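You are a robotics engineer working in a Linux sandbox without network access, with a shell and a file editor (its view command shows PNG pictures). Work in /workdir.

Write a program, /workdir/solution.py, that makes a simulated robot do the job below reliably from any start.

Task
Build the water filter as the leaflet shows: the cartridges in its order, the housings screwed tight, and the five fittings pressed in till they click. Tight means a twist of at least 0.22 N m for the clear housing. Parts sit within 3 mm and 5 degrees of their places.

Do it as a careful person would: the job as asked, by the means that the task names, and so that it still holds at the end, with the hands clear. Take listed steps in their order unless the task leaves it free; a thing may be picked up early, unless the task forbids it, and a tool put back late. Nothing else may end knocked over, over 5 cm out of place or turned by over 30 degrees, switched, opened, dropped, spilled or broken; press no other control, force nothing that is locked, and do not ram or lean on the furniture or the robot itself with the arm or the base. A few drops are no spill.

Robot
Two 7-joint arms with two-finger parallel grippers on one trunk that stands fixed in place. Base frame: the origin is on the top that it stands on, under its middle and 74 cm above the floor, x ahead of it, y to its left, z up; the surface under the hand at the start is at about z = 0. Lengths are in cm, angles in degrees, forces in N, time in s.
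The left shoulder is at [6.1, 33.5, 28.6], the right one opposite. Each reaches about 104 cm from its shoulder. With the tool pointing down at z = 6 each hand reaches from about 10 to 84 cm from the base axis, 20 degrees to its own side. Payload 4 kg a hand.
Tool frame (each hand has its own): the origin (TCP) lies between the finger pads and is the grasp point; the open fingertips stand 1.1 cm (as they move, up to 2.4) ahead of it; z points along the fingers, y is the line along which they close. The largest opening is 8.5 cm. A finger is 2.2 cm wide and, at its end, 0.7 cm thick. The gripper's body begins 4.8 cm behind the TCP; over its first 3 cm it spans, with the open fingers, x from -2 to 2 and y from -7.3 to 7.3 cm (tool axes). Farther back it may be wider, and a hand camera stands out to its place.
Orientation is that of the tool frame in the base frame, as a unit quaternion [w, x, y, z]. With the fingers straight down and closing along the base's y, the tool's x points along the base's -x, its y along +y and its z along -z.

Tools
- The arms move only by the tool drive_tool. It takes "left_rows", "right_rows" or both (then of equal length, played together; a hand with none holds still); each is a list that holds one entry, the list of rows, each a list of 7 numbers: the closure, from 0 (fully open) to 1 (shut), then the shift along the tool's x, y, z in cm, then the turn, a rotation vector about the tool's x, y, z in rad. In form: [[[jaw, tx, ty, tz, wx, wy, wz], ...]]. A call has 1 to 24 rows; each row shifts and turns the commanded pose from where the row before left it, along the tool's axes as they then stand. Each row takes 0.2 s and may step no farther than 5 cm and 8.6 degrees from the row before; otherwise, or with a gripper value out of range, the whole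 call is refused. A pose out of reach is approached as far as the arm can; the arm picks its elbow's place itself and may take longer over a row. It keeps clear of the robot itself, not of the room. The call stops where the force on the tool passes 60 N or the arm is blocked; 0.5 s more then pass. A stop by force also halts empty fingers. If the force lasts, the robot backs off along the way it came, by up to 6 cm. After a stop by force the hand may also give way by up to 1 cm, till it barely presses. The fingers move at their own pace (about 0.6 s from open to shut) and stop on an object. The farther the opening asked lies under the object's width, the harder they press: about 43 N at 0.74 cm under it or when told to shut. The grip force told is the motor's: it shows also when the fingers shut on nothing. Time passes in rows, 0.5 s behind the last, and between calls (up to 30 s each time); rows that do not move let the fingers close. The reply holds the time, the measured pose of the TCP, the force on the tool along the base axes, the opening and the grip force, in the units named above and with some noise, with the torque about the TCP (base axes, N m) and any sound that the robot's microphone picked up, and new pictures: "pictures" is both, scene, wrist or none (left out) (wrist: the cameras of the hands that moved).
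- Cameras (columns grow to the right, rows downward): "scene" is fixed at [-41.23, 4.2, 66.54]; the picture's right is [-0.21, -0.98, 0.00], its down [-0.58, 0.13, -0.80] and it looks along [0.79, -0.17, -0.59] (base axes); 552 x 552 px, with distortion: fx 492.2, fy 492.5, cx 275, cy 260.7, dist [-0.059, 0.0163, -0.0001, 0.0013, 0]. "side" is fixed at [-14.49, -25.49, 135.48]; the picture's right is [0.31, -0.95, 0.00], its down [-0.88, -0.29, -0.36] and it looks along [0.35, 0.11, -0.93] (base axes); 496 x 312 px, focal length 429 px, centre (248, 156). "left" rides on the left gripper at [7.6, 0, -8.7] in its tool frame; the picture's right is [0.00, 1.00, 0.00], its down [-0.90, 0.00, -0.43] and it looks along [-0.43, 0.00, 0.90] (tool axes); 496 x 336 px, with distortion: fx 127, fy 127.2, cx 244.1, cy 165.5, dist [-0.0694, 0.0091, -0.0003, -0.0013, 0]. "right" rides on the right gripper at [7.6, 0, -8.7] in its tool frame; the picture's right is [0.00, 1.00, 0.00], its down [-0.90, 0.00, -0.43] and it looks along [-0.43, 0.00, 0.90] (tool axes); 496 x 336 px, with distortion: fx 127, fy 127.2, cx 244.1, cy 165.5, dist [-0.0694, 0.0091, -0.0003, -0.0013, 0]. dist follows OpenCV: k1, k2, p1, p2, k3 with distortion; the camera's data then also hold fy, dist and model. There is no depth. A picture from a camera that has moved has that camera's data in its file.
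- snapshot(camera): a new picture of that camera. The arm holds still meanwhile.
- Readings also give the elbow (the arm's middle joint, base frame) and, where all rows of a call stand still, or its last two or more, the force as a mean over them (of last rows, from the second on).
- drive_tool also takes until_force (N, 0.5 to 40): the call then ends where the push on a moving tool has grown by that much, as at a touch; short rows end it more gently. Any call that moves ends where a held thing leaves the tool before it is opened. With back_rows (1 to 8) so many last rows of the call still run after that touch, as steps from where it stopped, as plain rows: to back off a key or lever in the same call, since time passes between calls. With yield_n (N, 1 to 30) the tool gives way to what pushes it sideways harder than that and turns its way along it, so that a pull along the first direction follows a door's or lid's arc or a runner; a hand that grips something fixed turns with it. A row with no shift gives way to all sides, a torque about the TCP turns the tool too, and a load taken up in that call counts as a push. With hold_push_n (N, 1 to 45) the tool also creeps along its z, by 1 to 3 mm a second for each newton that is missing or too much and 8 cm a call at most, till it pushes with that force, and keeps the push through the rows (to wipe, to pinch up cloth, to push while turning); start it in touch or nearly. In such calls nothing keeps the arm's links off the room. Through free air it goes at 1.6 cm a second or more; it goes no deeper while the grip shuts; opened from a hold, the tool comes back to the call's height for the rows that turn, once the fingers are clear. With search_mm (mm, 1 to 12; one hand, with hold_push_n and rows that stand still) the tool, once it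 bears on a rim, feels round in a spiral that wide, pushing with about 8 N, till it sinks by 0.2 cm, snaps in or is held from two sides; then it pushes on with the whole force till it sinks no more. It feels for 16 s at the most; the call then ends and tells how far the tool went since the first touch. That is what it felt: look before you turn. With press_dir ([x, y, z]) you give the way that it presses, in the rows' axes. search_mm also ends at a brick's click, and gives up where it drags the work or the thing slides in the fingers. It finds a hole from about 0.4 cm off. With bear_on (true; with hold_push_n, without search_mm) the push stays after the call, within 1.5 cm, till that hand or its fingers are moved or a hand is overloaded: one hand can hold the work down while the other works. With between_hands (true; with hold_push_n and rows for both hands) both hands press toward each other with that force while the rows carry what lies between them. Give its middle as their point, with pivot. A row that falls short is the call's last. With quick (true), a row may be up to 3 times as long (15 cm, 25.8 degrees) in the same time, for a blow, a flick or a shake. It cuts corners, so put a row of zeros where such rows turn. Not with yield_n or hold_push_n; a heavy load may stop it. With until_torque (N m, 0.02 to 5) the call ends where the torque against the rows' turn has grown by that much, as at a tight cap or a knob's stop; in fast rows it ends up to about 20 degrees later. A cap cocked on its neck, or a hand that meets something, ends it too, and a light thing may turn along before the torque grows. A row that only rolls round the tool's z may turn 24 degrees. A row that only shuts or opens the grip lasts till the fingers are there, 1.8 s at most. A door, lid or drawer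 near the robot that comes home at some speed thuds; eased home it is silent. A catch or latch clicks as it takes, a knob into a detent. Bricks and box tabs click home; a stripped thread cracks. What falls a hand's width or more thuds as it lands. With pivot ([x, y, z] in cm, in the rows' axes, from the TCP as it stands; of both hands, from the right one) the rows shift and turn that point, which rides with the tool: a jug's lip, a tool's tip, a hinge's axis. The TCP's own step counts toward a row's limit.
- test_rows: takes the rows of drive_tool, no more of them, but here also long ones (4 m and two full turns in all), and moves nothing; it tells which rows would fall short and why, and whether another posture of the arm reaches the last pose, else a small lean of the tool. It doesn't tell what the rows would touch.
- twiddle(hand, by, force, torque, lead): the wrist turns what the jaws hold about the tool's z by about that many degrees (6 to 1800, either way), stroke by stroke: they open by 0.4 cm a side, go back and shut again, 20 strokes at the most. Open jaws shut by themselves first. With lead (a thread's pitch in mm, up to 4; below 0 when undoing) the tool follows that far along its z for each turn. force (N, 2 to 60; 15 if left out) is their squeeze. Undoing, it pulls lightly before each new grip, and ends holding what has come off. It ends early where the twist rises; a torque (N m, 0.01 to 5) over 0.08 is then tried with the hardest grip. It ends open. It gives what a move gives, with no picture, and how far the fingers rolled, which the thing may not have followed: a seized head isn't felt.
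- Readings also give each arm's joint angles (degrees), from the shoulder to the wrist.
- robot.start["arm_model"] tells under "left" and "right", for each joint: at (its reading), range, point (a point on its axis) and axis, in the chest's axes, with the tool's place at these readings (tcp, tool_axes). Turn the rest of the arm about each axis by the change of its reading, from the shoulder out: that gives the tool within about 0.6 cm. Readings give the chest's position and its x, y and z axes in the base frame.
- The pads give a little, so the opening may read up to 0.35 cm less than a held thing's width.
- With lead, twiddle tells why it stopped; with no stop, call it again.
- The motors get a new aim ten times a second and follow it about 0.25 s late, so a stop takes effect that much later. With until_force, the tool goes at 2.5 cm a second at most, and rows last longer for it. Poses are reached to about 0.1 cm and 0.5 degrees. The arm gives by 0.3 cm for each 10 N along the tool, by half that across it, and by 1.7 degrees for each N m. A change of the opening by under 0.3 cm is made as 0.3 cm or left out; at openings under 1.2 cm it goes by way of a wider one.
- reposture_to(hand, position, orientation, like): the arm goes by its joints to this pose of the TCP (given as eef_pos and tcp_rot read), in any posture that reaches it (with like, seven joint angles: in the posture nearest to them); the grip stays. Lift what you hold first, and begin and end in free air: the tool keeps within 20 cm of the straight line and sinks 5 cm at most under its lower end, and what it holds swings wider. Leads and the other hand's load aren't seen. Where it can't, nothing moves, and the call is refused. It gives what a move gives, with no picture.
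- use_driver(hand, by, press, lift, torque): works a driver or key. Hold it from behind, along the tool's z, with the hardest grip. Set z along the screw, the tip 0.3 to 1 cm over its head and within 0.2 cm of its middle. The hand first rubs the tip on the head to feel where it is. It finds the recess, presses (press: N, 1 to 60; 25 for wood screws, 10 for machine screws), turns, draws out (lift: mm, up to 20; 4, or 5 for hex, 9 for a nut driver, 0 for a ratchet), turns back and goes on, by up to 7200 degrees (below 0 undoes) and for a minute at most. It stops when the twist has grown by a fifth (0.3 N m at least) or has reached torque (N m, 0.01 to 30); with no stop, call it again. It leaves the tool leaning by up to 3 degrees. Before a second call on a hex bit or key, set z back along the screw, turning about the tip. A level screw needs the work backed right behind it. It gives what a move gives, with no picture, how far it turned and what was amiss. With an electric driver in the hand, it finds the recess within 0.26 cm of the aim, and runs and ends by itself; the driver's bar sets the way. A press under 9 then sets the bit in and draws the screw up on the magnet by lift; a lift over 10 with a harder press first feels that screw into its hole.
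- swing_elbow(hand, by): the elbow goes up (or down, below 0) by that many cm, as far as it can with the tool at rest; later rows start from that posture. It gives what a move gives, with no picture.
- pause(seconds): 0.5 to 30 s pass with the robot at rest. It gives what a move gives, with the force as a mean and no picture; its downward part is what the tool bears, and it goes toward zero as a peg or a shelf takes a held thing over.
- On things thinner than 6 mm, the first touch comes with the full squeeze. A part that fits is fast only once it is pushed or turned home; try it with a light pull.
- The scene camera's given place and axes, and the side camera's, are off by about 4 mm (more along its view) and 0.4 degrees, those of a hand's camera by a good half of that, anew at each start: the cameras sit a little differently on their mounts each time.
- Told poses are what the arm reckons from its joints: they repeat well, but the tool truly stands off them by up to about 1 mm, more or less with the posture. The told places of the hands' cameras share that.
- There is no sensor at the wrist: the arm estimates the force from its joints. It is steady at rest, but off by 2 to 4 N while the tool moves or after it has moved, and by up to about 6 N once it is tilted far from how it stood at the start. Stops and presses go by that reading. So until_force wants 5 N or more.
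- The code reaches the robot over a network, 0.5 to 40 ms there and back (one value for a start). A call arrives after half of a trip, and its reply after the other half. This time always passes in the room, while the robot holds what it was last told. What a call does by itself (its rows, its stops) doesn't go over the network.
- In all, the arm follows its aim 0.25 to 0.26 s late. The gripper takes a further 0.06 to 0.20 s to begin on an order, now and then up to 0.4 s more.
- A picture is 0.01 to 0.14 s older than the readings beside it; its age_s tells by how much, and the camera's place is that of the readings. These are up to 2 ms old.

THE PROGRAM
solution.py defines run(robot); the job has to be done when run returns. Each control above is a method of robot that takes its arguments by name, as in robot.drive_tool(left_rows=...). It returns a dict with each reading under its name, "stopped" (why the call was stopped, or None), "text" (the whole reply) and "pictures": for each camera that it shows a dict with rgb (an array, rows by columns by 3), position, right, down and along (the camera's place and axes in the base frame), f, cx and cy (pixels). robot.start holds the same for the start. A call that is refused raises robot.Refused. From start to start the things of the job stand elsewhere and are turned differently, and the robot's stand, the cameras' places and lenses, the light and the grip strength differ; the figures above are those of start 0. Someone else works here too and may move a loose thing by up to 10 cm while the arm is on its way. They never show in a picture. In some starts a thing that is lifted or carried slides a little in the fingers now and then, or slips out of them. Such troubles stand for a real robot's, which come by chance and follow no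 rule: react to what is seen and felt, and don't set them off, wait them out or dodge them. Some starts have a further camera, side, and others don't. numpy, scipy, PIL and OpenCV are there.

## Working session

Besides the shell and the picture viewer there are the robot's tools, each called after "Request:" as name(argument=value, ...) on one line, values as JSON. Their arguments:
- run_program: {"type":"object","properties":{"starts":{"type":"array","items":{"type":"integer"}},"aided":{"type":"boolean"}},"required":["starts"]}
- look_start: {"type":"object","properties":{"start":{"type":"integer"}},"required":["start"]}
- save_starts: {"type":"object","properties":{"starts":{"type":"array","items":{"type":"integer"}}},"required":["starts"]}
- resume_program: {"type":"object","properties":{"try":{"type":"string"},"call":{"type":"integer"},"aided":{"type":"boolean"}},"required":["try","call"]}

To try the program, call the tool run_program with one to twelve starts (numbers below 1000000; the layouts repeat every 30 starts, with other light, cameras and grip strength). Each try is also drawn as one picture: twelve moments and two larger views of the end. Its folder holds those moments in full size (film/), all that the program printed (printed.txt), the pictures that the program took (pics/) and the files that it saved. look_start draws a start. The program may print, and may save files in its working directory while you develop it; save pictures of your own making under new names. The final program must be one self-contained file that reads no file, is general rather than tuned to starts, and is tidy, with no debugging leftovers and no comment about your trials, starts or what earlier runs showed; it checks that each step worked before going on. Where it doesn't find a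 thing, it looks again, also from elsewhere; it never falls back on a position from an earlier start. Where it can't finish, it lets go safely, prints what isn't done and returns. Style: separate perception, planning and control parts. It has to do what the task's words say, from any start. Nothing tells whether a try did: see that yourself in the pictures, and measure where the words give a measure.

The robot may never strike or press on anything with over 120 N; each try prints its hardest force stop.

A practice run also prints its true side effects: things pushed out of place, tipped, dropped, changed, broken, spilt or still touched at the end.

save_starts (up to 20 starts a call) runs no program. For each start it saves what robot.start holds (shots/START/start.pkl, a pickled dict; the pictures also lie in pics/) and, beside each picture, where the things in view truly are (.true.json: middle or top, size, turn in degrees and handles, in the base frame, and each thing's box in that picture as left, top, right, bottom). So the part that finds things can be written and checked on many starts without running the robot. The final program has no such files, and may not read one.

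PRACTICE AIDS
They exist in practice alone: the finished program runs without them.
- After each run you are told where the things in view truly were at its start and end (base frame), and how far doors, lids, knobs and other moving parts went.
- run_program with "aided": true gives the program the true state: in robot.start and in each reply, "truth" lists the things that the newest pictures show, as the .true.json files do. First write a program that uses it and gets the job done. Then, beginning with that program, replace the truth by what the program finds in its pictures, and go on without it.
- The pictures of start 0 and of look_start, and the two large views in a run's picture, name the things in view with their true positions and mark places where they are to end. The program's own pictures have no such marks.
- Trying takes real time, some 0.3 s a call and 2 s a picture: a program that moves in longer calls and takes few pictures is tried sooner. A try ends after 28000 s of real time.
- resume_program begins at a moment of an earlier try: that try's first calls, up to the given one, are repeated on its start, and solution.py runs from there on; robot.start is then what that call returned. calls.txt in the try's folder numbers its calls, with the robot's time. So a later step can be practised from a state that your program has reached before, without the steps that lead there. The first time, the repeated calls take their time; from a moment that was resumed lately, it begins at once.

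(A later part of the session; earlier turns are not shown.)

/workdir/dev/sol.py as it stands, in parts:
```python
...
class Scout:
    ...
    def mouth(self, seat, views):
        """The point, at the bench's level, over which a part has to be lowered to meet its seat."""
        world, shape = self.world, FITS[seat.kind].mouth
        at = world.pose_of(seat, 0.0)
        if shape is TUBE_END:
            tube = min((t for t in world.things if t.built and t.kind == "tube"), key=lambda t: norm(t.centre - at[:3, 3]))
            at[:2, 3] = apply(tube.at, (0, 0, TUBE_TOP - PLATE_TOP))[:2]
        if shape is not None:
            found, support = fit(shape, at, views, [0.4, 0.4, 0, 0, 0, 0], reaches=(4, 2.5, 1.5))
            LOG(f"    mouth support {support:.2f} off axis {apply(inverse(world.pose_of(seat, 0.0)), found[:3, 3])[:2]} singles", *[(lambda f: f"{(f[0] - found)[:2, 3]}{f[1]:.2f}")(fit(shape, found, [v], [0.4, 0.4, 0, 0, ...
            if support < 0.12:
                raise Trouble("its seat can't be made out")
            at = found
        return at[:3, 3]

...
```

```bash
cd /workdir/dev; for s in 0 2 4; do awk '/^SEAT 9/,/^SEAT 12/' ../runs/024_start$s/log.txt | grep -E "SEAT|mouth|entered|take|in hand" | sed -E 's/ +/ /g; s/force.*//; s/mouth support/M/; s/in hand/H/; s/width.*//; s/singles.*//; s/call.*//; s/change//;s/the collar of socket//; s/take collar//' | tr '\n' ';' | sed 's/SEAT/\nSEAT/g; s/ right cost/\n r/g; s/ left cost/\n l/g' | cut -c1-260; echo; done
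```

```text
SEAT 9  1 ; 
 r 3.2 pitch 0 ; H 0.36 free 0.40  [-0.05 0. 0.08] pitch -1.3 ; H 0.35 free 0.36  [-0.03 -0. 0.04] pitch -1.0 ; M 0.43 off axis [-0.08 0. ] ; entered True [ 0.1 0.06 11.58] ; H 0.43 free 0.46  [-0.02 -0. -0.02] pitch 0.8 ; 
 r 3.2 pitch 0 ; H 0.31 free 0.33  [-0.04 -0. 0.05] pitch -0.8 ; H 0.35 free 0.38  [-0.06 -0. 0.02] pitch 1.5 ; M 0.49 off axis [-0.07 0.04] ; entered True [ 0.05 0.02 11.57] ; H 0.36 free 0.42  [-0.02 -0. 0.14] pitch -3.6 ; 
 r 3.2 pitch 0 ; H 0.29 free 0.31  [-0.01 -0. -0.04] pitch 0.5 ; H 0.25 free 0.33  [-0.04 -0. -0.07] pitch 0.6 ; M 0.49 off axis [-0.07 0.04] ; entered True [ 0.05 0.11 11.61] ; H 0.36 free 0.40  [-0.03 -0. -0.03] pitch 0.6 ; 
 r 3.2 pitch 0 ; H 0.27 free 0.27  [-0.03 -0. 0.02] pitch 0.7 ; H 0.39 free 0.38  [-0.03 -0. 0.03] pitch 0.3 ; M 0.46 off axis [-0.08 0.04] ; entered True [ 0.04 0.06 11.57] ; H 0.42 free 0.44  [ 0. -0. -0.04] pitch 1.0 ;
SEAT 10  2 ; 
 r 3.2 pitch 0 ; H 0.27 free 0.32  [-0.01 -0. -0.02] pitch -2.6 ; H 0.23 free 0.26  [-0.05 -0. -0.1 ] pitch 4.6 ; M 0.41 off axis [0. 0.02] ; entered False [ 0.05 -0.01 10.8 ] ;
SEAT 11  3 ; 
 l 3.2 pitch 0 ; H 0.19 free 0.19  [-0. -0. -0.01] pitch 0.8 ; H 0.29 free 0.29  [-0. -0. 0.01] pitch -0.0 ; M 0.54 off axis [-0.05 0.04] ; entered True [-0.02 -0.06 11.61] ; H 0.49 free 0.52  [-0.02 -0. -0. ] pitch -0.5 ; 
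 l 3.2 pitch 0 ; H 0.26 free 0.33  [ 0.03 -0. 0.12] pitch -3.2 ; H 0.24 free 0.30  [ 0.01 -0. 0.1 ] pitch -2.3 ; M 0.47 off axis [-0.02 0.02] ; entered True [ 0.02 -0.06 11.6 ] ; H 0.39 free 0.41  [-0.01 -0. -0. ] pitch -2.3 ; 
 l 3.2 pitch 0 ; H 0.22 free 0.38  [ 0.02 -0. 0.21] pitch -2.5 ; H 0.28 free 0.28  [-0.01 -0. -0.01] pitch -0.2 ; M 0.51 off axis [-0.03 0.03] ; entered False [ 0.01 -0.05 11.41] ; H 0.30 free 0.36  [-0.01 -0. -0.1 ] pitch -0.3 ; 
 l 3.2 pitch 0 ; H 0.28 free 0.32  [ 0.02 -0. 0.05] pitch -2.6 ; H 0.34 free 0.37  [ 0.01 -0. 0.01] pitch -2.1 ; M 0.53 off axis [-0.06 0.05] ; entered False [-0.06 0.02 10.79] ;
SEAT 12 the housing of socket 1 ;


SEAT 9  1 ; 
 r 3.2 pitch 0 ; H 0.17 free 0.29  [ 0.04 -0. 0.17] pitch -0.6 ; H 0.37 free 0.42  [ 0.02 -0. 0. ] pitch -4.0 ; M 0.49 off axis [-0. 0.01] ; entered True [-0.05 0.1 11.45] ; H 0.32 free 0.36  [ 0.01 -0. -0.01] pitch -2.7 ; 
 r 3.2 pitch 0 ; H 0.18 free 0.20  [ 0. -0. 0.03] pitch -2.5 ; H 0.30 free 0.33  [ 0.01 -0. 0.01] pitch -2.5 ; M 0.48 off axis [-0.03 0.01] ; entered True [ 0.07 0.06 11.62] ; H 0.40 free 0.44  [-0.02 -0. 0.03] pitch -2.1 ; 
 r 3.3 pitch 0 ; 
 r 3.8 pitch 0 ; H 0.18 free 0.25  [ 0.01 -0. 0.01] pitch -4.4 ; H 0.43 free 0.46  [-0.03 -0. -0.02] pitch 0.7 ; M 0.49 off axis [-0.01 0.04] ; entered False [ 0.05 -0. 10.74] ;
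SEAT 10  2 ; 
 l 3.6 pitch 0 ; H 0.09 free 0.33  [-0.04 -0. -0.36] pitch 1.0 ; H 0.19 free 0.21  [ 0.01 -0. 0.09] pitch -1.4 ; M 0.54 off axis [0.03 0.01] ; entered True [-0. -0.03 11.73] ; H 0.29 free 0.37  [ 0.02 -0. 0.1 ] pitch -1.6 ; 
 l 3.6 pitch 0 ; H 0.24 free 0.30  [-0. -0. -0.08] pitch -2.2 ; H 0.21 free 0.28  [ 0.02 -0. -0.07] pitch -2.7 ; M 0.46 off axis [-0.02 0.03] ; entered True [ 0.05 -0.06 11.62] ; H 0.36 free 0.39  [ 0. -0. 0.03] pitch -2.4 ; 
 l 3.6 pitch 0 ; H 0.07 free 0.40  [-0.04 -0. -0.27] pitch -0.4 ; H 0.20 free 0.21  [ 0. -0. -0.08] pitch 1.0 ; M 0.43 off axis [-0.01 0.07] ; entered True [ 0.11 0. 11.61] ; H 0.40 free 0.44  [ 0.01 -0. 0.05] pitch -1.1 ; 
 l 3.6 pitch 0 ; H 0.22 free 0.33  [-0. -0. -0.16] pitch 2.0 ; H 0.17 free 0.20  [ 0.01 -0. -0.06] pitch -1.7 ; M 0.49 off axis [-0.01 0.04] ; entered True [ 0.02 -0.05 11.61] ; H 0.46 free 0.50  [ 0. -0. -0.05] pitch -0.9 ;
SEAT 11  3 ; 
 l 3.2 pitch 0 ; H 0.35 free 0.36  [-0.01 -0. -0.02] pitch 0.5 ; H 0.28 free 0.33  [-0. -0. -0.09] pitch 2.5 ; M 0.47 off axis [0.03 0.08] ; entered True [-0. -0.06 11.64] ; H 0.41 free 0.50  [-0.05 -0. -0.03] pitch 1.1 ; 
 l 3.3 pitch 0 ; H 0.28 free 0.32  [-0.02 -0. -0.01] pitch -2.6 ; H 0.27 free 0.24  [-0.04 -0. -0.17] pitch 21.2 ; M 0.41 off axis [0. 0.02] ; entered False [ 0.01 -0.01 10.78] ;
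SEAT 12 the housing of socket 1 ;


SEAT 9  1 ; 
 l 3.2 pitch 0 ; H 0.56 free 0.57  [-0.01 -0. 0.02] pitch -0.6 ; H 0.39 free 0.45  [-0.06 -0. 0.03] pitch 1.3 ; M 0.40 off axis [-0.02 -0.03] ; entered True [ 0.08 -0.06 11.63] ; H 0.57 free 0.60  [-0.04 0. 0.02] pitch -1.2 ; 
 l 3.3 pitch 0 ; H 0.19 free 0.54  [0.03 0. 0.2 ] pitch 1.5 ; H 0.35 free 0.46  [-0.02 0. -0.03] pitch -2.9 ; M 0.40 off axis [-0.01 -0.02] ; entered True [ 0.11 -0.03 11.42] ; H 0.53 free 0.58  [-0. 0. 0.05] pitch -3.8 ; 
 l 3.3 pitch 0 ; H 0.18 free 0.37  [-0.01 0. 0.23] pitch 2.7 ; H 0.26 free 0.31  [-0.06 0. 0.07] pitch 6.5 ; M 0.39 off axis [-0.01 -0.03] ; entered True [ 0.06 0.01 11.38] ; H 0.08 free 0.40  [-0.01 0. -0.4 ] pitch -5.7 ; 
 l 3.3 pitch 0 ; H 0.33 free 0.45  [0.01 0. 0.15] pitch -2.2 ; H 0.21 free 0.26  [-0.04 0. 0.06] pitch 8.1 ; M 0.38 off axis [-0. -0.03] ; entered True [ 0.02 -0.08 11.6 ] ; H 0.07 free 0.45  [-0.05 0. -0.3 ] pitch -3.8 ;
SEAT 10  2 ; 
 l 3.3 pitch 0 ; H 0.31 free 0.29  [-0.03 0. -0.04] pitch 10.0 ; H 0.28 free 0.29  [0.01 0. 0.04] pitch -3.0 ; M 0.48 off axis [ 0.01 -0.01] ; entered False [ 0.02 0.05 10.91] ;
SEAT 11  3 ; 
 r 3.2 pitch 0 ; H 0.37 free 0.43  [-0.01 0. -0.06] pitch -1.2 ; H 0.45 free 0.46  [-0.03 0. -0.01] pitch -1.1 ; M 0.60 off axis [0.01 0.01] ; entered False [-0.04 0.12 10.87] ;
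SEAT 12 the housing of socket 1 ;
```

```bash
cd /workdir/dev; wc -l src/*; cat opts.json; ls ../runs | tail -30
```

```text
   120 src/a_common.py
   246 src/b_models.py
   153 src/c_robot.py
   470 src/d_perception.py
   245 src/e_motion.py
   145 src/f_world.py
   252 src/fg_grips.py
    99 src/g_rig.py
   183 src/h_pilot.py
   141 src/i_scout.py
   427 src/j_builder.py
    29 src/k_run.py
  2510 total
{"rounds":4,"goon":1,"loud":1,"skip":[15,16,17,18,19],"6":{"skip":[0,1,2,3,4,5,6,7,8,9,10,11,12,13,14]},"8":{"skip":[0,1,2,3,4,5,6,7,8,9,10,11,12,13,14]},"9":{"skip":[0,1,2,3,4,5,6,7,8,9,10,11]},"stop":20,"0":{"stop":12},"1":{"stop":12},"2":{"stop":12},"3":{"stop":12}}
015_start0
016_start0
017_start0
018_start0
019_start0
020_start0
020_start1
020_start10
020_start11
020_start2
020_start3
020_start4
020_start5
020_start6
020_start7
020_start8
020_start9
021_start0
022_start0
022_start2
023_start0
023_start2
024_start0
024_start1
024_start2
024_start3
024_start4
024_start6
024_start8
024_start9
```

```bash
cd /workdir/dev; cat src/j_builder.py src/k_run.py
```

```text
class Builder:
    """Takes the parts to their seats, makes them fast and checks them."""

    ROUNDS = 12
    TOUCH, MOST_PUSH, TIGHT = 7.0, 52.0, 0.34

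    def __init__(self, rig, pilot, scout, world):
        self.rig, self.pilot, self.scout, self.world = rig, pilot, scout, world
        self.current, self.widths, self.clicks_before, self.pressed_along = None, {}, 0, np.zeros(3)

    def install(self, seat):
        """Works on one seat till its part is fast. After a mishap it clears up and goes on from what it finds."""
        for _ in range(self.ROUNDS):
            try:
                if seat.thing is None:
                    self.bring(seat)
                if seat.thing is not None:
                    self.fasten(seat)
                    seat.done = True
                    return
            except Trouble as trouble:
                print(f"{seat.name}: {trouble}")
                self.clear_up()
        raise Trouble(f"{seat.name} could not be put in")

    def clear_up(self):
        """Frees the hands: what they still hold is put down on the bench, and what they lost is looked for."""
        for hand in HANDS:
            thing = self.pilot.held[hand]
            try:
                if thing is not None and self.holding(hand):
                    self.rig.shift(hand, stance_of(self.world, replace(thing, at=self.pilot.held_pose(hand))).rise * EZ)
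                    self.put_aside(hand)
            except Trouble as trouble:
                print(f"putting the {thing.kind} aside: {trouble}")
            if self.pilot.held[hand] is not None and not self.holding(hand):
                self.pilot.held[hand] = None
                self.world.things.remove(thing)
                self.rig.shift(hand, 5 * EZ)
                self.scout.look_around(self.rig.tool(hand)[:3, 3], 16.0)

    def holding(self, hand):
        return abs(self.rig.opening(hand) - self.widths[hand]) < min(0.5, 0.6 * self.widths[hand])

    # ---- taking a part

    def choose(self, seat):
        """The loose part that is easiest to bring to the seat; one that is already under way comes first."""
        world = self.world
        if not world.loose(seat.kind):
            self.scout.survey()
        things = [self.current] if self.current in world.loose(seat.kind) else world.loose(seat.kind)
        for direct_only in (True, False):
            offers = [(plan_move(self.rig.arms, world, thing, seat, direct_only), thing) for thing in things]
            offers = [offer for offer in offers if offer[0]]
            if offers:
                move, self.current = min(offers, key=lambda offer: offer[0].costs[0])
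                return self.current, move
        self.current = None
        for thing in things:
            self.scout.locate(thing, self.scout.pair(thing.centre, 18))
        raise Trouble("no grip is free" if things else "it can't be found")

    def bring(self, seat):
        """Takes a part to its seat, or to a stop-over on the way there."""
        if not any(self.pilot.held.values()):
            thing, move = self.choose(seat)
            move = self.take(thing, seat, move)
            if move.stopover:
                return self.put_down(move.hand, [move.stopover])
        self.insert(max(HANDS, key=lambda hand: self.pilot.held[hand] is not None), seat)

    def take(self, thing, seat, move):
        """Measures a part from close by and grips it. Gives the move as it stands after these looks."""
        rig, pilot = self.rig, self.pilot
        eye = apply(way_out(thing.at @ move.tools[0], move.widths[0]), CAMERA_AT)
        views = self.scout.glance(thing.centre, 16, (move.hand,), earlier=[eye], opening=move.openings[0])
        if views:
            self.scout.locate(thing, views)
        for _ in range(3):
            move, planned = plan_move(rig.arms, self.world, thing, seat), thing.at
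            if move is None:
                raise Trouble("no grip is free")
            tools = planned @ move.tools
            tails = np.stack([tools, shifted(tools, stance_of(self.world, thing).rise * EZ)], 1)
            k = self.come_before(move.hand, tools, move.costs, move.widths, move.openings, tails)
            views = views[-2:] + [pilot.view(move.hand)]
            self.scout.locate(thing, views)
            spin = heading((inverse(thing.at) @ planned)[:3, 0]) * (thing.kind not in FACES or lean(planned) > 10 * DEG)
            thing.at = thing.at @ spun(spin * (thing.kind != "tap"))
            if norm(apply(thing.at, thing.shape.hull) - apply(planned, thing.shape.hull)).max() < 0.5:
                LOG(f"    take {thing.kind} {move.hand} cost {move.costs[k]:.1f} pitch {np.degrees(np.arccos(-move.tools[k][2, 2])):.0f} width {move.widths[k]} open {move.openings[k]:.1f} via {move.stopover and move.stopover.at[:3, 3]}")  #DBG
                self.close_in(move.hand, thing.at @ move.tools[k])
                if thing.kind == "seal":
                    rig.shift(move.hand, 0.4 * rig.tool(move.hand)[:3, 2], step=0.1, until_force=5)
                self.grasp(move.hand, thing, move.tools[k], move.widths[k])
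                self.lift(move.hand, stance_of(self.world, thing).rise)
                return move
        raise Trouble("the part's place stays unsure")

    def come_before(self, hand, tools, costs, widths, openings, tails):
        """Brings the open hand before the best of these tool poses and tells which that is."""
        k = self.pilot.go(hand, way_out(tools, widths), costs, tails, openings[0])
        if abs(self.rig.opening(hand) - openings[k]) > 0.15:
            self.rig.grip(hand, openings[k])
        return k

    def close_in(self, hand, goal):
        """Moves along the fingers to the goal; backs out if they meet something on the way."""
        rig, start = self.rig, self.rig.tool(hand)
        depth = (goal - start)[:3, 3] @ goal[:3, 2]
        rig.line(hand, goal @ pose((0.3 - depth) * EZ))
        for short, step in ((1.2, 0.5), (0.0, 0.25)):
            if rig.line(hand, goal @ pose(-short * EZ), step=step, until_force=self.TOUCH + 1)["stopped"]:
                break
        if norm((rig.tool(hand) - goal)[:3, 3]) > 0.3:
            rig.line(hand, start)
            raise Trouble("the fingers met something")

    def grasp(self, hand, thing, grip, width):
        """Closes the fingers. The pads set the part square between them; the rest is as it was measured."""
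        rig = self.rig
        self.widths[hand] = width
        rig.grip(hand, 0.0)
        LOG(f"    grasp width {rig.opening(hand):.2f} of {width:.2f} error {(inverse(thing.at @ grip) @ rig.tool(hand))[:3, 3]} force {rig.force(hand)} grip {rig.state[hand + '_grip_force']}")  #DBG
        if not self.holding(hand):
            self.let_go(hand, width)
            raise Trouble("the grip missed")
        offset = inverse(rig.tool(hand)) @ thing.at @ grip
        squared = pose(offset[:3, 3] * [1, 0, 1], about(EY, to_rotvec(offset[:3, :3])[1]))
        self.pilot.held[hand], self.pilot.in_hand[hand] = thing, squared @ inverse(grip)
        thing.built = False

    def lift(self, hand, height):
        reply = self.rig.shift(hand, height * EZ, step=1.2)
        if reply["stopped"] or not self.holding(hand):
            raise Trouble("the part slipped as it was lifted")

    def let_go(self, hand, width, opening=None):
        """Opens the fingers and draws them back. What they held stays where it is."""
        rig, thing = self.rig, self.pilot.held[hand]
        if thing is not None:
            thing.at, self.pilot.held[hand] = self.pilot.held_pose(hand), None
        rig.grip(hand, opening or width + 1.0)
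        rig.line(hand, way_out(rig.tool(hand), width), step=1.5)

    # ---- setting a part down

    def carry(self, hand, stance):
        """Takes the held part to just over a stance, turned about its axis as suits the arm."""
        rig, width = self.rig, self.widths[hand]
        spins = np.arange(30) * 12 * DEG
        tools = np.tile(spun(spins) @ inverse(self.pilot.in_hand[hand]), (2, 1, 1, 1))
        grips = Grips(tools, np.outer([0, 5], np.ones(30)), np.full(2, width), width + np.array([1.6, 0.8]))
        solids = self.pilot.solids(hand)
        for raised in (0, 0.15, 0.3, 0.55, 1.0):
            costs = stance_costs(rig.arms[hand], solids, grips, replace(stance, at=shifted(stance.at, raised * EZ), tilt=np.pi))
            if np.isfinite(costs).any():
                break
        costs = costs + facing_cost(stance.faces, spins)
        order = np.argsort(costs.min(0))[:min(16, np.isfinite(costs.min(0)).sum())]
        if not len(order):
            raise NoWay("the hand has no room there")
        tools = stance.at @ tools[0, order]
        k = self.pilot.go(hand, shifted(tools, stance.rise * EZ), costs.min(0)[order], tools[:, None])
        return grips.openings[costs[:, order[k]].argmin()]

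    def sink(self, hand, height, floor, step=0.2, aside=np.zeros(3)):
        """Lowers the held part's origin to a height, as far as the fingertips allow. Tells whether it touched."""
        drop = min(self.pilot.held_pose(hand)[2, 3] - height, self.rig.tip_height(hand) - floor)
        if drop < 0.03:
            return False
        stopped = self.rig.shift(hand, aside - drop * EZ, step=step, until_force=self.TOUCH)["stopped"]
        if not self.holding(hand):
            raise Trouble("the part slipped out")
        return bool(stopped)

    def put_down(self, hand, stances):
        """Sets the held part on the bench in the first of these stances that the arm can get to."""
        thing = self.pilot.held[hand]
        for stance in stances:
            try:
                opening = self.carry(hand, stance)
            except NoWay:
                continue
            self.check_grip(hand, self.pilot.view(hand))
            self.rig.line(hand, self.squared_up(hand, shifted(stance.at, 3.0 * EZ)))
            low = apply(stance.at, thing.shape.hull)[:, 2].min()
            if not self.sink(hand, stance.at[2, 3] + 0.6, stance.floor, 0.5):
                self.sink(hand, stance.at[2, 3] - low - 0.3, stance.floor)
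            self.let_go(hand, self.widths[hand], opening)
            thing.at = shifted(thing.at, -apply(thing.at, thing.shape.hull)[:, 2].min() * EZ)
            return
        raise NoWay("there is no place to put it down")

    def put_aside(self, hand):
        thing = replace(self.pilot.held[hand], at=self.pilot.held_pose(hand))
        self.put_down(hand, stopovers(self.world, self.pilot.solids(), [self.rig.arms[hand].shoulder], thing))

    def squared_up(self, hand, at):
        """The tool's pose that puts the held part's origin and axis on those of a pose, with the least turn."""
        now = self.pilot.held_pose(hand)
        return pose(at[:3, 3], swing(now[:3, 2], at[:3, 2]) @ now[:3, :3]) @ inverse(self.pilot.in_hand[hand])

    def check_grip(self, hand, view):
        """Finds in the hand's own picture whether the part has slid or swung between the pads."""
        pilot, tool, shape = self.pilot, self.rig.tool(hand), self.pilot.held[hand].shape
        pads = apply(tool, (tip_reach(self.widths[hand]) - 0.6) * EZ)
        at = pilot.held_pose(hand)
        same, support = fit(shape, at, [view], [0, 0.2 * (pilot.held[hand].kind == "knob"), 0, 0, 0, 0], tool[:3, :3], pads, (2, 1.5))
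        slid, better = fit(shape, same, [view], [0.15, 0, 0.6, 0, 0.15, 0], tool[:3, :3], pads, (7, 4, 2.5, 1.5))
        change = inverse(tool @ pose(apply(inverse(tool), pads))) @ slid @ inverse(at) @ tool @ pose(apply(inverse(tool), pads))  #DBG
        LOG(f"    in hand {support:.2f} free {better:.2f} change {change[:3, 3]} pitch {np.degrees(to_rotvec(change[:3, :3])[1]):.1f} width {self.rig.opening(hand)}")  #DBG
        pilot.in_hand[hand] = inverse(tool) @ (slid if better > 1.35 * support + 0.05 else same)

    def insert(self, hand, seat):
        """Measures the seat, lines the held part up over it and lowers it in."""
        rig, pilot, scout, world = self.rig, self.pilot, self.scout, self.world
        thing, fitting = pilot.held[hand], FITS[seat.kind]
        self.clicks_before, self.pressed_along = rig.clicks, np.zeros(3)
        self.last_hand = hand  #DBG
        for _ in range(3):
            views = scout.pair(world.pose_of(seat, fitting.entry)[:3, 3], 16, (hand,))
            self.check_grip(hand, views[-1])
            scout.track_manifold(views)
            opening = self.carry(hand, seat_stance(world, seat))
            views.append(pilot.view(hand))
            self.check_grip(hand, views[-1])
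            if scout.track_manifold(views[-1:]) < 0.6:
                break
        scout.track_manifold(views)
        self.thread_on(hand, seat, scout.mouth(seat, views))
        seat.thing, thing.built = thing, True
        if seat.kind != "housing":
            self.let_go(hand, self.widths[hand], opening)

    def thread_on(self, hand, seat, mouth):
        """Lowers the held part through its seat's mouth to where it is let go."""
        rig, fitting, foot = self.rig, FITS[seat.kind], lambda: self.pilot.held_pose(hand)[:3, 3]
        bottom = fitting.home + 0.3 if seat.kind in PORTS else fitting.release - 0.3
        rig.line(hand, self.squared_up(hand, pose(mouth + (fitting.entry + 1.4) * EZ)))
        for height in (fitting.entry + 0.9, fitting.entry + 0.4):
            self.sink(hand, height, fitting.fingers, 0.5, (mouth - foot()) * [1, 1, 0])
        LOG(f"    lined up {(foot() - mouth)} lean {np.degrees(lean(self.pilot.held_pose(hand))):.1f}")  #DBG
        touched = self.sink(hand, max(fitting.entry - 0.8, bottom), fitting.fingers, 0.15, (mouth - foot()) * [1, 1, 0])
        LOG(f"    entered {touched} {(foot() - mouth)} force {rig.force(hand)}")  #DBG
        if touched and foot()[2] > max(fitting.entry - 0.45, fitting.release + 0.2):
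            self.feel_for_mouth(hand, seat)
        elif seat.kind not in PORTS:
            aside = (self.world.pose_of(seat, 0.0)[:3, 3] - mouth) * (fitting.mouth is TUBE_END)
            self.sink(hand, fitting.release + 0.6, fitting.fingers, 0.45, aside)
        touched = self.sink(hand, bottom, fitting.fingers)
        LOG(f"    down {foot() - self.world.pose_of(seat, 0.0)[:3, 3]} force {rig.force(hand)} tips {rig.tip_height(hand):.2f}")  #DBG
        if foot()[2] > (min(fitting.release + 0.5, fitting.drop) if touched else fitting.drop):
            raise Trouble("it doesn't go down onto its seat")

    def feel_for_mouth(self, hand, seat):
        """The part bears on a rim: it feels round for the way in."""
        rig, fitting = self.rig, FITS[seat.kind]
        if fitting.mouth is TUBE_END:
            raise Trouble("it bears on the tube's end")
        rig.stand(hand, 3, hold_push_n=10, search_mm=4, press_dir=(-rig.tool(hand)[2, :3]).tolist())

    # ---- making a part fast

    def fasten(self, seat):
        if seat.kind == "housing":
            self.screw(seat)
        if seat.kind in FACES:
            self.face(seat)
        if seat.kind in PORTS:
            self.press(seat)
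            if self.rig.clicks == self.clicks_before:
                self.inspect(seat)
                raise Trouble("no click was heard")
        if seat.kind == "seal":
            self.scout.dbg_pose(seat, [self.pilot.view(self.last_hand)])  #DBG
            any(self.press(seat) for _ in range(4))
        self.inspect(seat)

    def inspect(self, seat, views=None):
        """Checks in pictures that the part is on its seat. If it isn't, it counts as loose again."""
        world, thing, home = self.world, seat.thing, FITS[seat.kind].home
        views = views or [self.pilot.look(world.pose_of(seat, home)[:3, 3] + thing.shape.middle, 17)]
        sway = 0.05 * (seat.kind in ("tube", "tap"))
        for _ in range(2):
            self.scout.track_manifold(views)
            axis = world.pose_of(seat, home)[:3, 3]
            at = pose(axis, about(EZ, heading(thing.at[:3, 0])))
            slack = [0.02 if sway else 0.3] * 2 + [0, sway, sway, 0.2 * (seat.kind == "tap")]
            shape = SEATED.get(seat.kind, thing.shape)
            at, support = fit(shape, at, views, slack, pivot=axis)
            score = support * np.sqrt(likeness(shape, at, views))
            LOG(f"    inspect {seat.kind} score {score:.2f} off {at[:3, 3] - axis} lean {np.degrees(lean(at)):.1f}")  #DBG
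            if score > 0.7 * SURE and norm(at[:3, 3] - axis) < 0.4:
                thing.at = at
                return
            views = views[-1:] + self.scout.glance(thing.centre, 17, earlier=[views[-1].eye])
        seat.thing, thing.built = None, False
        raise Trouble("it isn't on its seat")

    def reach_for(self, thing, grips, stances, extra=0.0):
        """Brings a hand round a part, or onto it, in a grip that suits all these stances of the part."""
        offers = []
        for hand in HANDS:
            solids = self.world.solids(without=[thing]) + [Balls(self.rig.arms[other(hand)].column, 0.5)]
            costs = extra + np.max([stance_costs(self.rig.arms[hand], solids, grips, stance) for stance in stances], 0)
            offers.append((costs.min(initial=np.inf) + 0.03 * norm(self.rig.tool(hand)[:3, 3] - thing.centre), hand, costs))
        least, hand, costs = min(offers, key=lambda offer: offer[0])
        if not np.isfinite(least):
            raise NoWay("no hand has room there")
        g, a = np.unravel_index(np.argsort(costs, None)[:min(20, np.isfinite(costs).sum())], costs.shape)
        tails = np.stack([stance.at @ grips.tools[g, a] for stance in stances], 1)
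        k = self.come_before(hand, tails[:, 0], costs[g, a], grips.widths[g], grips.openings[g], tails)
        self.close_in(hand, tails[k, 0])
        return hand, grips.tools[g[k], a[k]], grips.widths[g[k]]

    def face(self, seat):
        """Turns a fitting that stands loose in its port till it faces as the leaflet shows."""
        rig, world, thing, faces = self.rig, self.world, seat.thing, FACES[seat.kind]
        for _ in range(6):
            views = self.scout.pair(apply(thing.at, thing.shape.hull[:, 2].max() * EZ * (1 - 0.4 * (seat.kind == "tap"))), 14)
            self.inspect(seat, views)
            thing.at = facing(seat.kind, thing.at, views)
            angle = -wrap(faces * heading((inverse(world.manifold) @ thing.at)[:3, 0])) / faces
            LOG(f"    face {seat.kind} off by {np.degrees(angle):.1f}")  #DBG
            if abs(angle) < 2.5 * DEG or rig.clicks > self.clicks_before:
                return
            start = Stance(world.pose_of(seat, FITS[seat.kind].home + 0.15) @ spun(heading((inverse(world.manifold) @ thing.at)[:3, 0])),
                           FITS[seat.kind].fingers, 0.0)
            grips = shortlist(grips_of(seat.kind), start, start)
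            for share in (1, 0.6, 0.35, 0.2):
                stances = [replace(start, at=start.at @ spun(a))
                           for a in np.linspace(0, share * angle, 2 + int(abs(share * angle) / (25 * DEG)))]
                try:
                    hand, grip, width = self.reach_for(thing, grips, stances)
                except NoWay:
                    continue
                self.grasp(hand, replace(thing, at=start.at), grip, width)
                turn = start.at @ spun(np.linspace(0, share * angle, 12)) @ inverse(start.at)
                rig.drive(hand, resample(turn @ rig.tool(hand)))
                thing.at = self.pilot.held_pose(hand)
                self.let_go(hand, width)
                break

    def press(self, seat):
        """Pushes a part home with the fingertips, harder step by step. Tells whether it got there."""
        rig, thing, fitting, ring = self.rig, seat.thing, FITS[seat.kind], seat.kind == "seal"
        grips = presses_of(seat.kind)
        spin = spun(heading((inverse(self.world.manifold) @ thing.at)[:3, 0]))
        above, home = (self.world.pose_of(seat, z) @ spin for z in (fitting.release + 0.6, fitting.home))
        again = 12 * np.abs((home @ grips.tools)[..., :3, 1] @ self.pressed_along)
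        low = above if ring else home
        hand, grip, width = self.reach_for(thing, grips, [Stance(above, 0.0, 0.0), Stance(shifted(low, 0.3 * EZ), 0.0, 0.0)], again)
        start, goal, clicks = rig.tool(hand), home @ grip, rig.clicks
        self.pressed_along = start[:3, 1]
        rig.line(hand, shifted(goal, -0.3 * EZ), step=0.2, until_force=self.TOUCH)
        idle, most = rig.force(hand)[2], 36.0 if ring else self.MOST_PUSH
        for step in range(14):
            push, off = rig.force(hand)[2] - idle, (rig.tool(hand) - goal)[:3, 3]
            LOG(f"    press push {push:.0f} off {off} w {rig.opening(hand)} clicks {rig.clicks - clicks}")  #DBG
            arrived = off[2] < 0.12 and push > 10 if ring else off[2] < 0.25 and rig.clicks > clicks
            if arrived or push > most - 3 or off[2] < -0.45 or rig.opening(hand) > width + 0.55:
                break
            down, along = min(7 if ring else 11, most - push) * -EZ, rig.tool(hand)[:3, 2]
            aim = shifted(rig.tool(hand), 0.02 * (down + (down @ along) * along) - 0.7 * off * [1, 1, 0])
            wiggle = ring * (push > 10) * (-1) ** (step // 2) * 7 * DEG
            if rig.line(hand, turned(aim, about(EZ, wiggle), home[:3, 3]))["stopped"]:
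                break
        rig.shift(hand, (0.04 * rig.force(hand)[2] + 0.2) * EZ)
        if ring:
            rig.grip(hand, width + 1.6)
        rig.shift(hand, max((start - rig.tool(hand))[2, 3], 0.3) * EZ)
        rig.line(hand, way_out(start, width), step=1.5)
        return arrived

    def screw(self, seat):
        """Runs a housing down its thread, then tightens it while pushing down, so that the manifold stays put."""
        rig, thing, fitting = self.rig, seat.thing, FITS[seat.kind]
        hand = next((h for h in HANDS if self.pilot.held[h] is thing), None)
        if hand is None:
            stance = Stance(self.world.pose_of(seat, thing.at[2, 3]), fitting.fingers, 0.0, DEG)
            hand, grip, width = self.reach_for(thing, shortlist(grips_of("housing"), stance, stance), [stance])
            self.grasp(hand, replace(thing, at=stance.at), grip, width)
        in_hand, width = self.pilot.in_hand[hand], self.widths[hand]
        thing.at, self.pilot.held[hand] = self.pilot.held_pose(hand), None
        for _ in range(3):
            reply = rig.call("twiddle", hand=hand, by=1200, force=25, torque=0.15, lead=3)
            thing.at = rig.tool(hand) @ in_hand
            LOG(f"    twiddled foot {thing.at[:3, 3] - self.world.pose_of(seat, 0)[:3, 3]}")  #DBG
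            if "twist" in (reply["stopped"] or ""):
                break
        tight = self.tighten(hand, width)
        rig.line(hand, way_out(rig.tool(hand), width), step=1.5)
        if not tight or thing.at[2, 3] > fitting.home + 0.3:
            raise Trouble("it isn't tight" if not tight else "it is tight but not down")

    def tighten(self, hand, width):
        """Turns in small steps till the twist, as a mean of several readings, is well over what counts as tight."""
        rig = self.rig

        def roll(angle):
            count = int(abs(angle) / ROW_ROLL) + 1
            rig.drive(hand, spun(np.linspace(0, angle, count + 1)))

        def twist(count):
            return np.mean([rig.stand(hand) and rig.twist(hand) for _ in range(count)])

        for _ in range(4):
            spare = rig.arms[hand].limits[6, 1] - rig.joints(hand)[6] * np.sign(rig.arms[hand].axes[6].sum())
            if spare < 80 * DEG:
                roll(spare - 100 * DEG)
            idle = twist(1)
            rig.grip(hand, 0.0)
            rig.shift(hand, -1.0 * EZ)
            firm = 0
            for _ in range(14):
                roll(4 * DEG)
                now = twist(3) - idle
                LOG(f"    twist {now:.2f} force {rig.force(hand)}")  #DBG
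                firm = firm + 1 if now > 0.75 * self.TIGHT else 0
                if firm and (now > self.TIGHT and twist(5) - idle > self.TIGHT or firm > 3):
                    break
            rig.shift(hand, 1.0 * EZ, opening=width + 1.5)
            if firm:
                return True
        return False
def first_look(rig):
    """The manifold's pose, from the pictures of the start or else from new ones with the hands raised."""
    views = [rig.view(camera, picture) for camera, picture in rig.robot.start["pictures"].items()]
    for _ in range(3):
        at, score = find_manifold(views)
        LOG(f"manifold score {score:.2f}")  #DBG
        if score > 0.35:
            return at
        for hand in HANDS:
            rig.line(hand, turned(shifted(rig.tool(hand), 5 * EZ), about(EZ, -0.8), rig.tool(hand)[:3, 3]))
        views = [rig.view(camera) for camera in rig.robot.start["pictures"]]
    raise Trouble("the manifold can't be found")


def run(robot):
    rig, seats, builder = Rig(robot), [], None
    try:
        world = World(first_look(rig))
        pilot = Pilot(rig, world)
        scout = Scout(rig, pilot, world)
        builder = Builder(rig, pilot, scout, world)
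        scout.survey(scout.calibrate_cameras())
        seats = seats_in_order(scout.read_leaflet())
        for seat in seats:
            builder.install(seat)
    except Trouble as trouble:
        print(f"Stopped: {trouble}.")
    undone = [seat.name for seat in seats if not seat.done] if seats else ["the whole filter"]
    print(f"Not done: {', '.join(undone)}." if undone else "The filter is built.")
```

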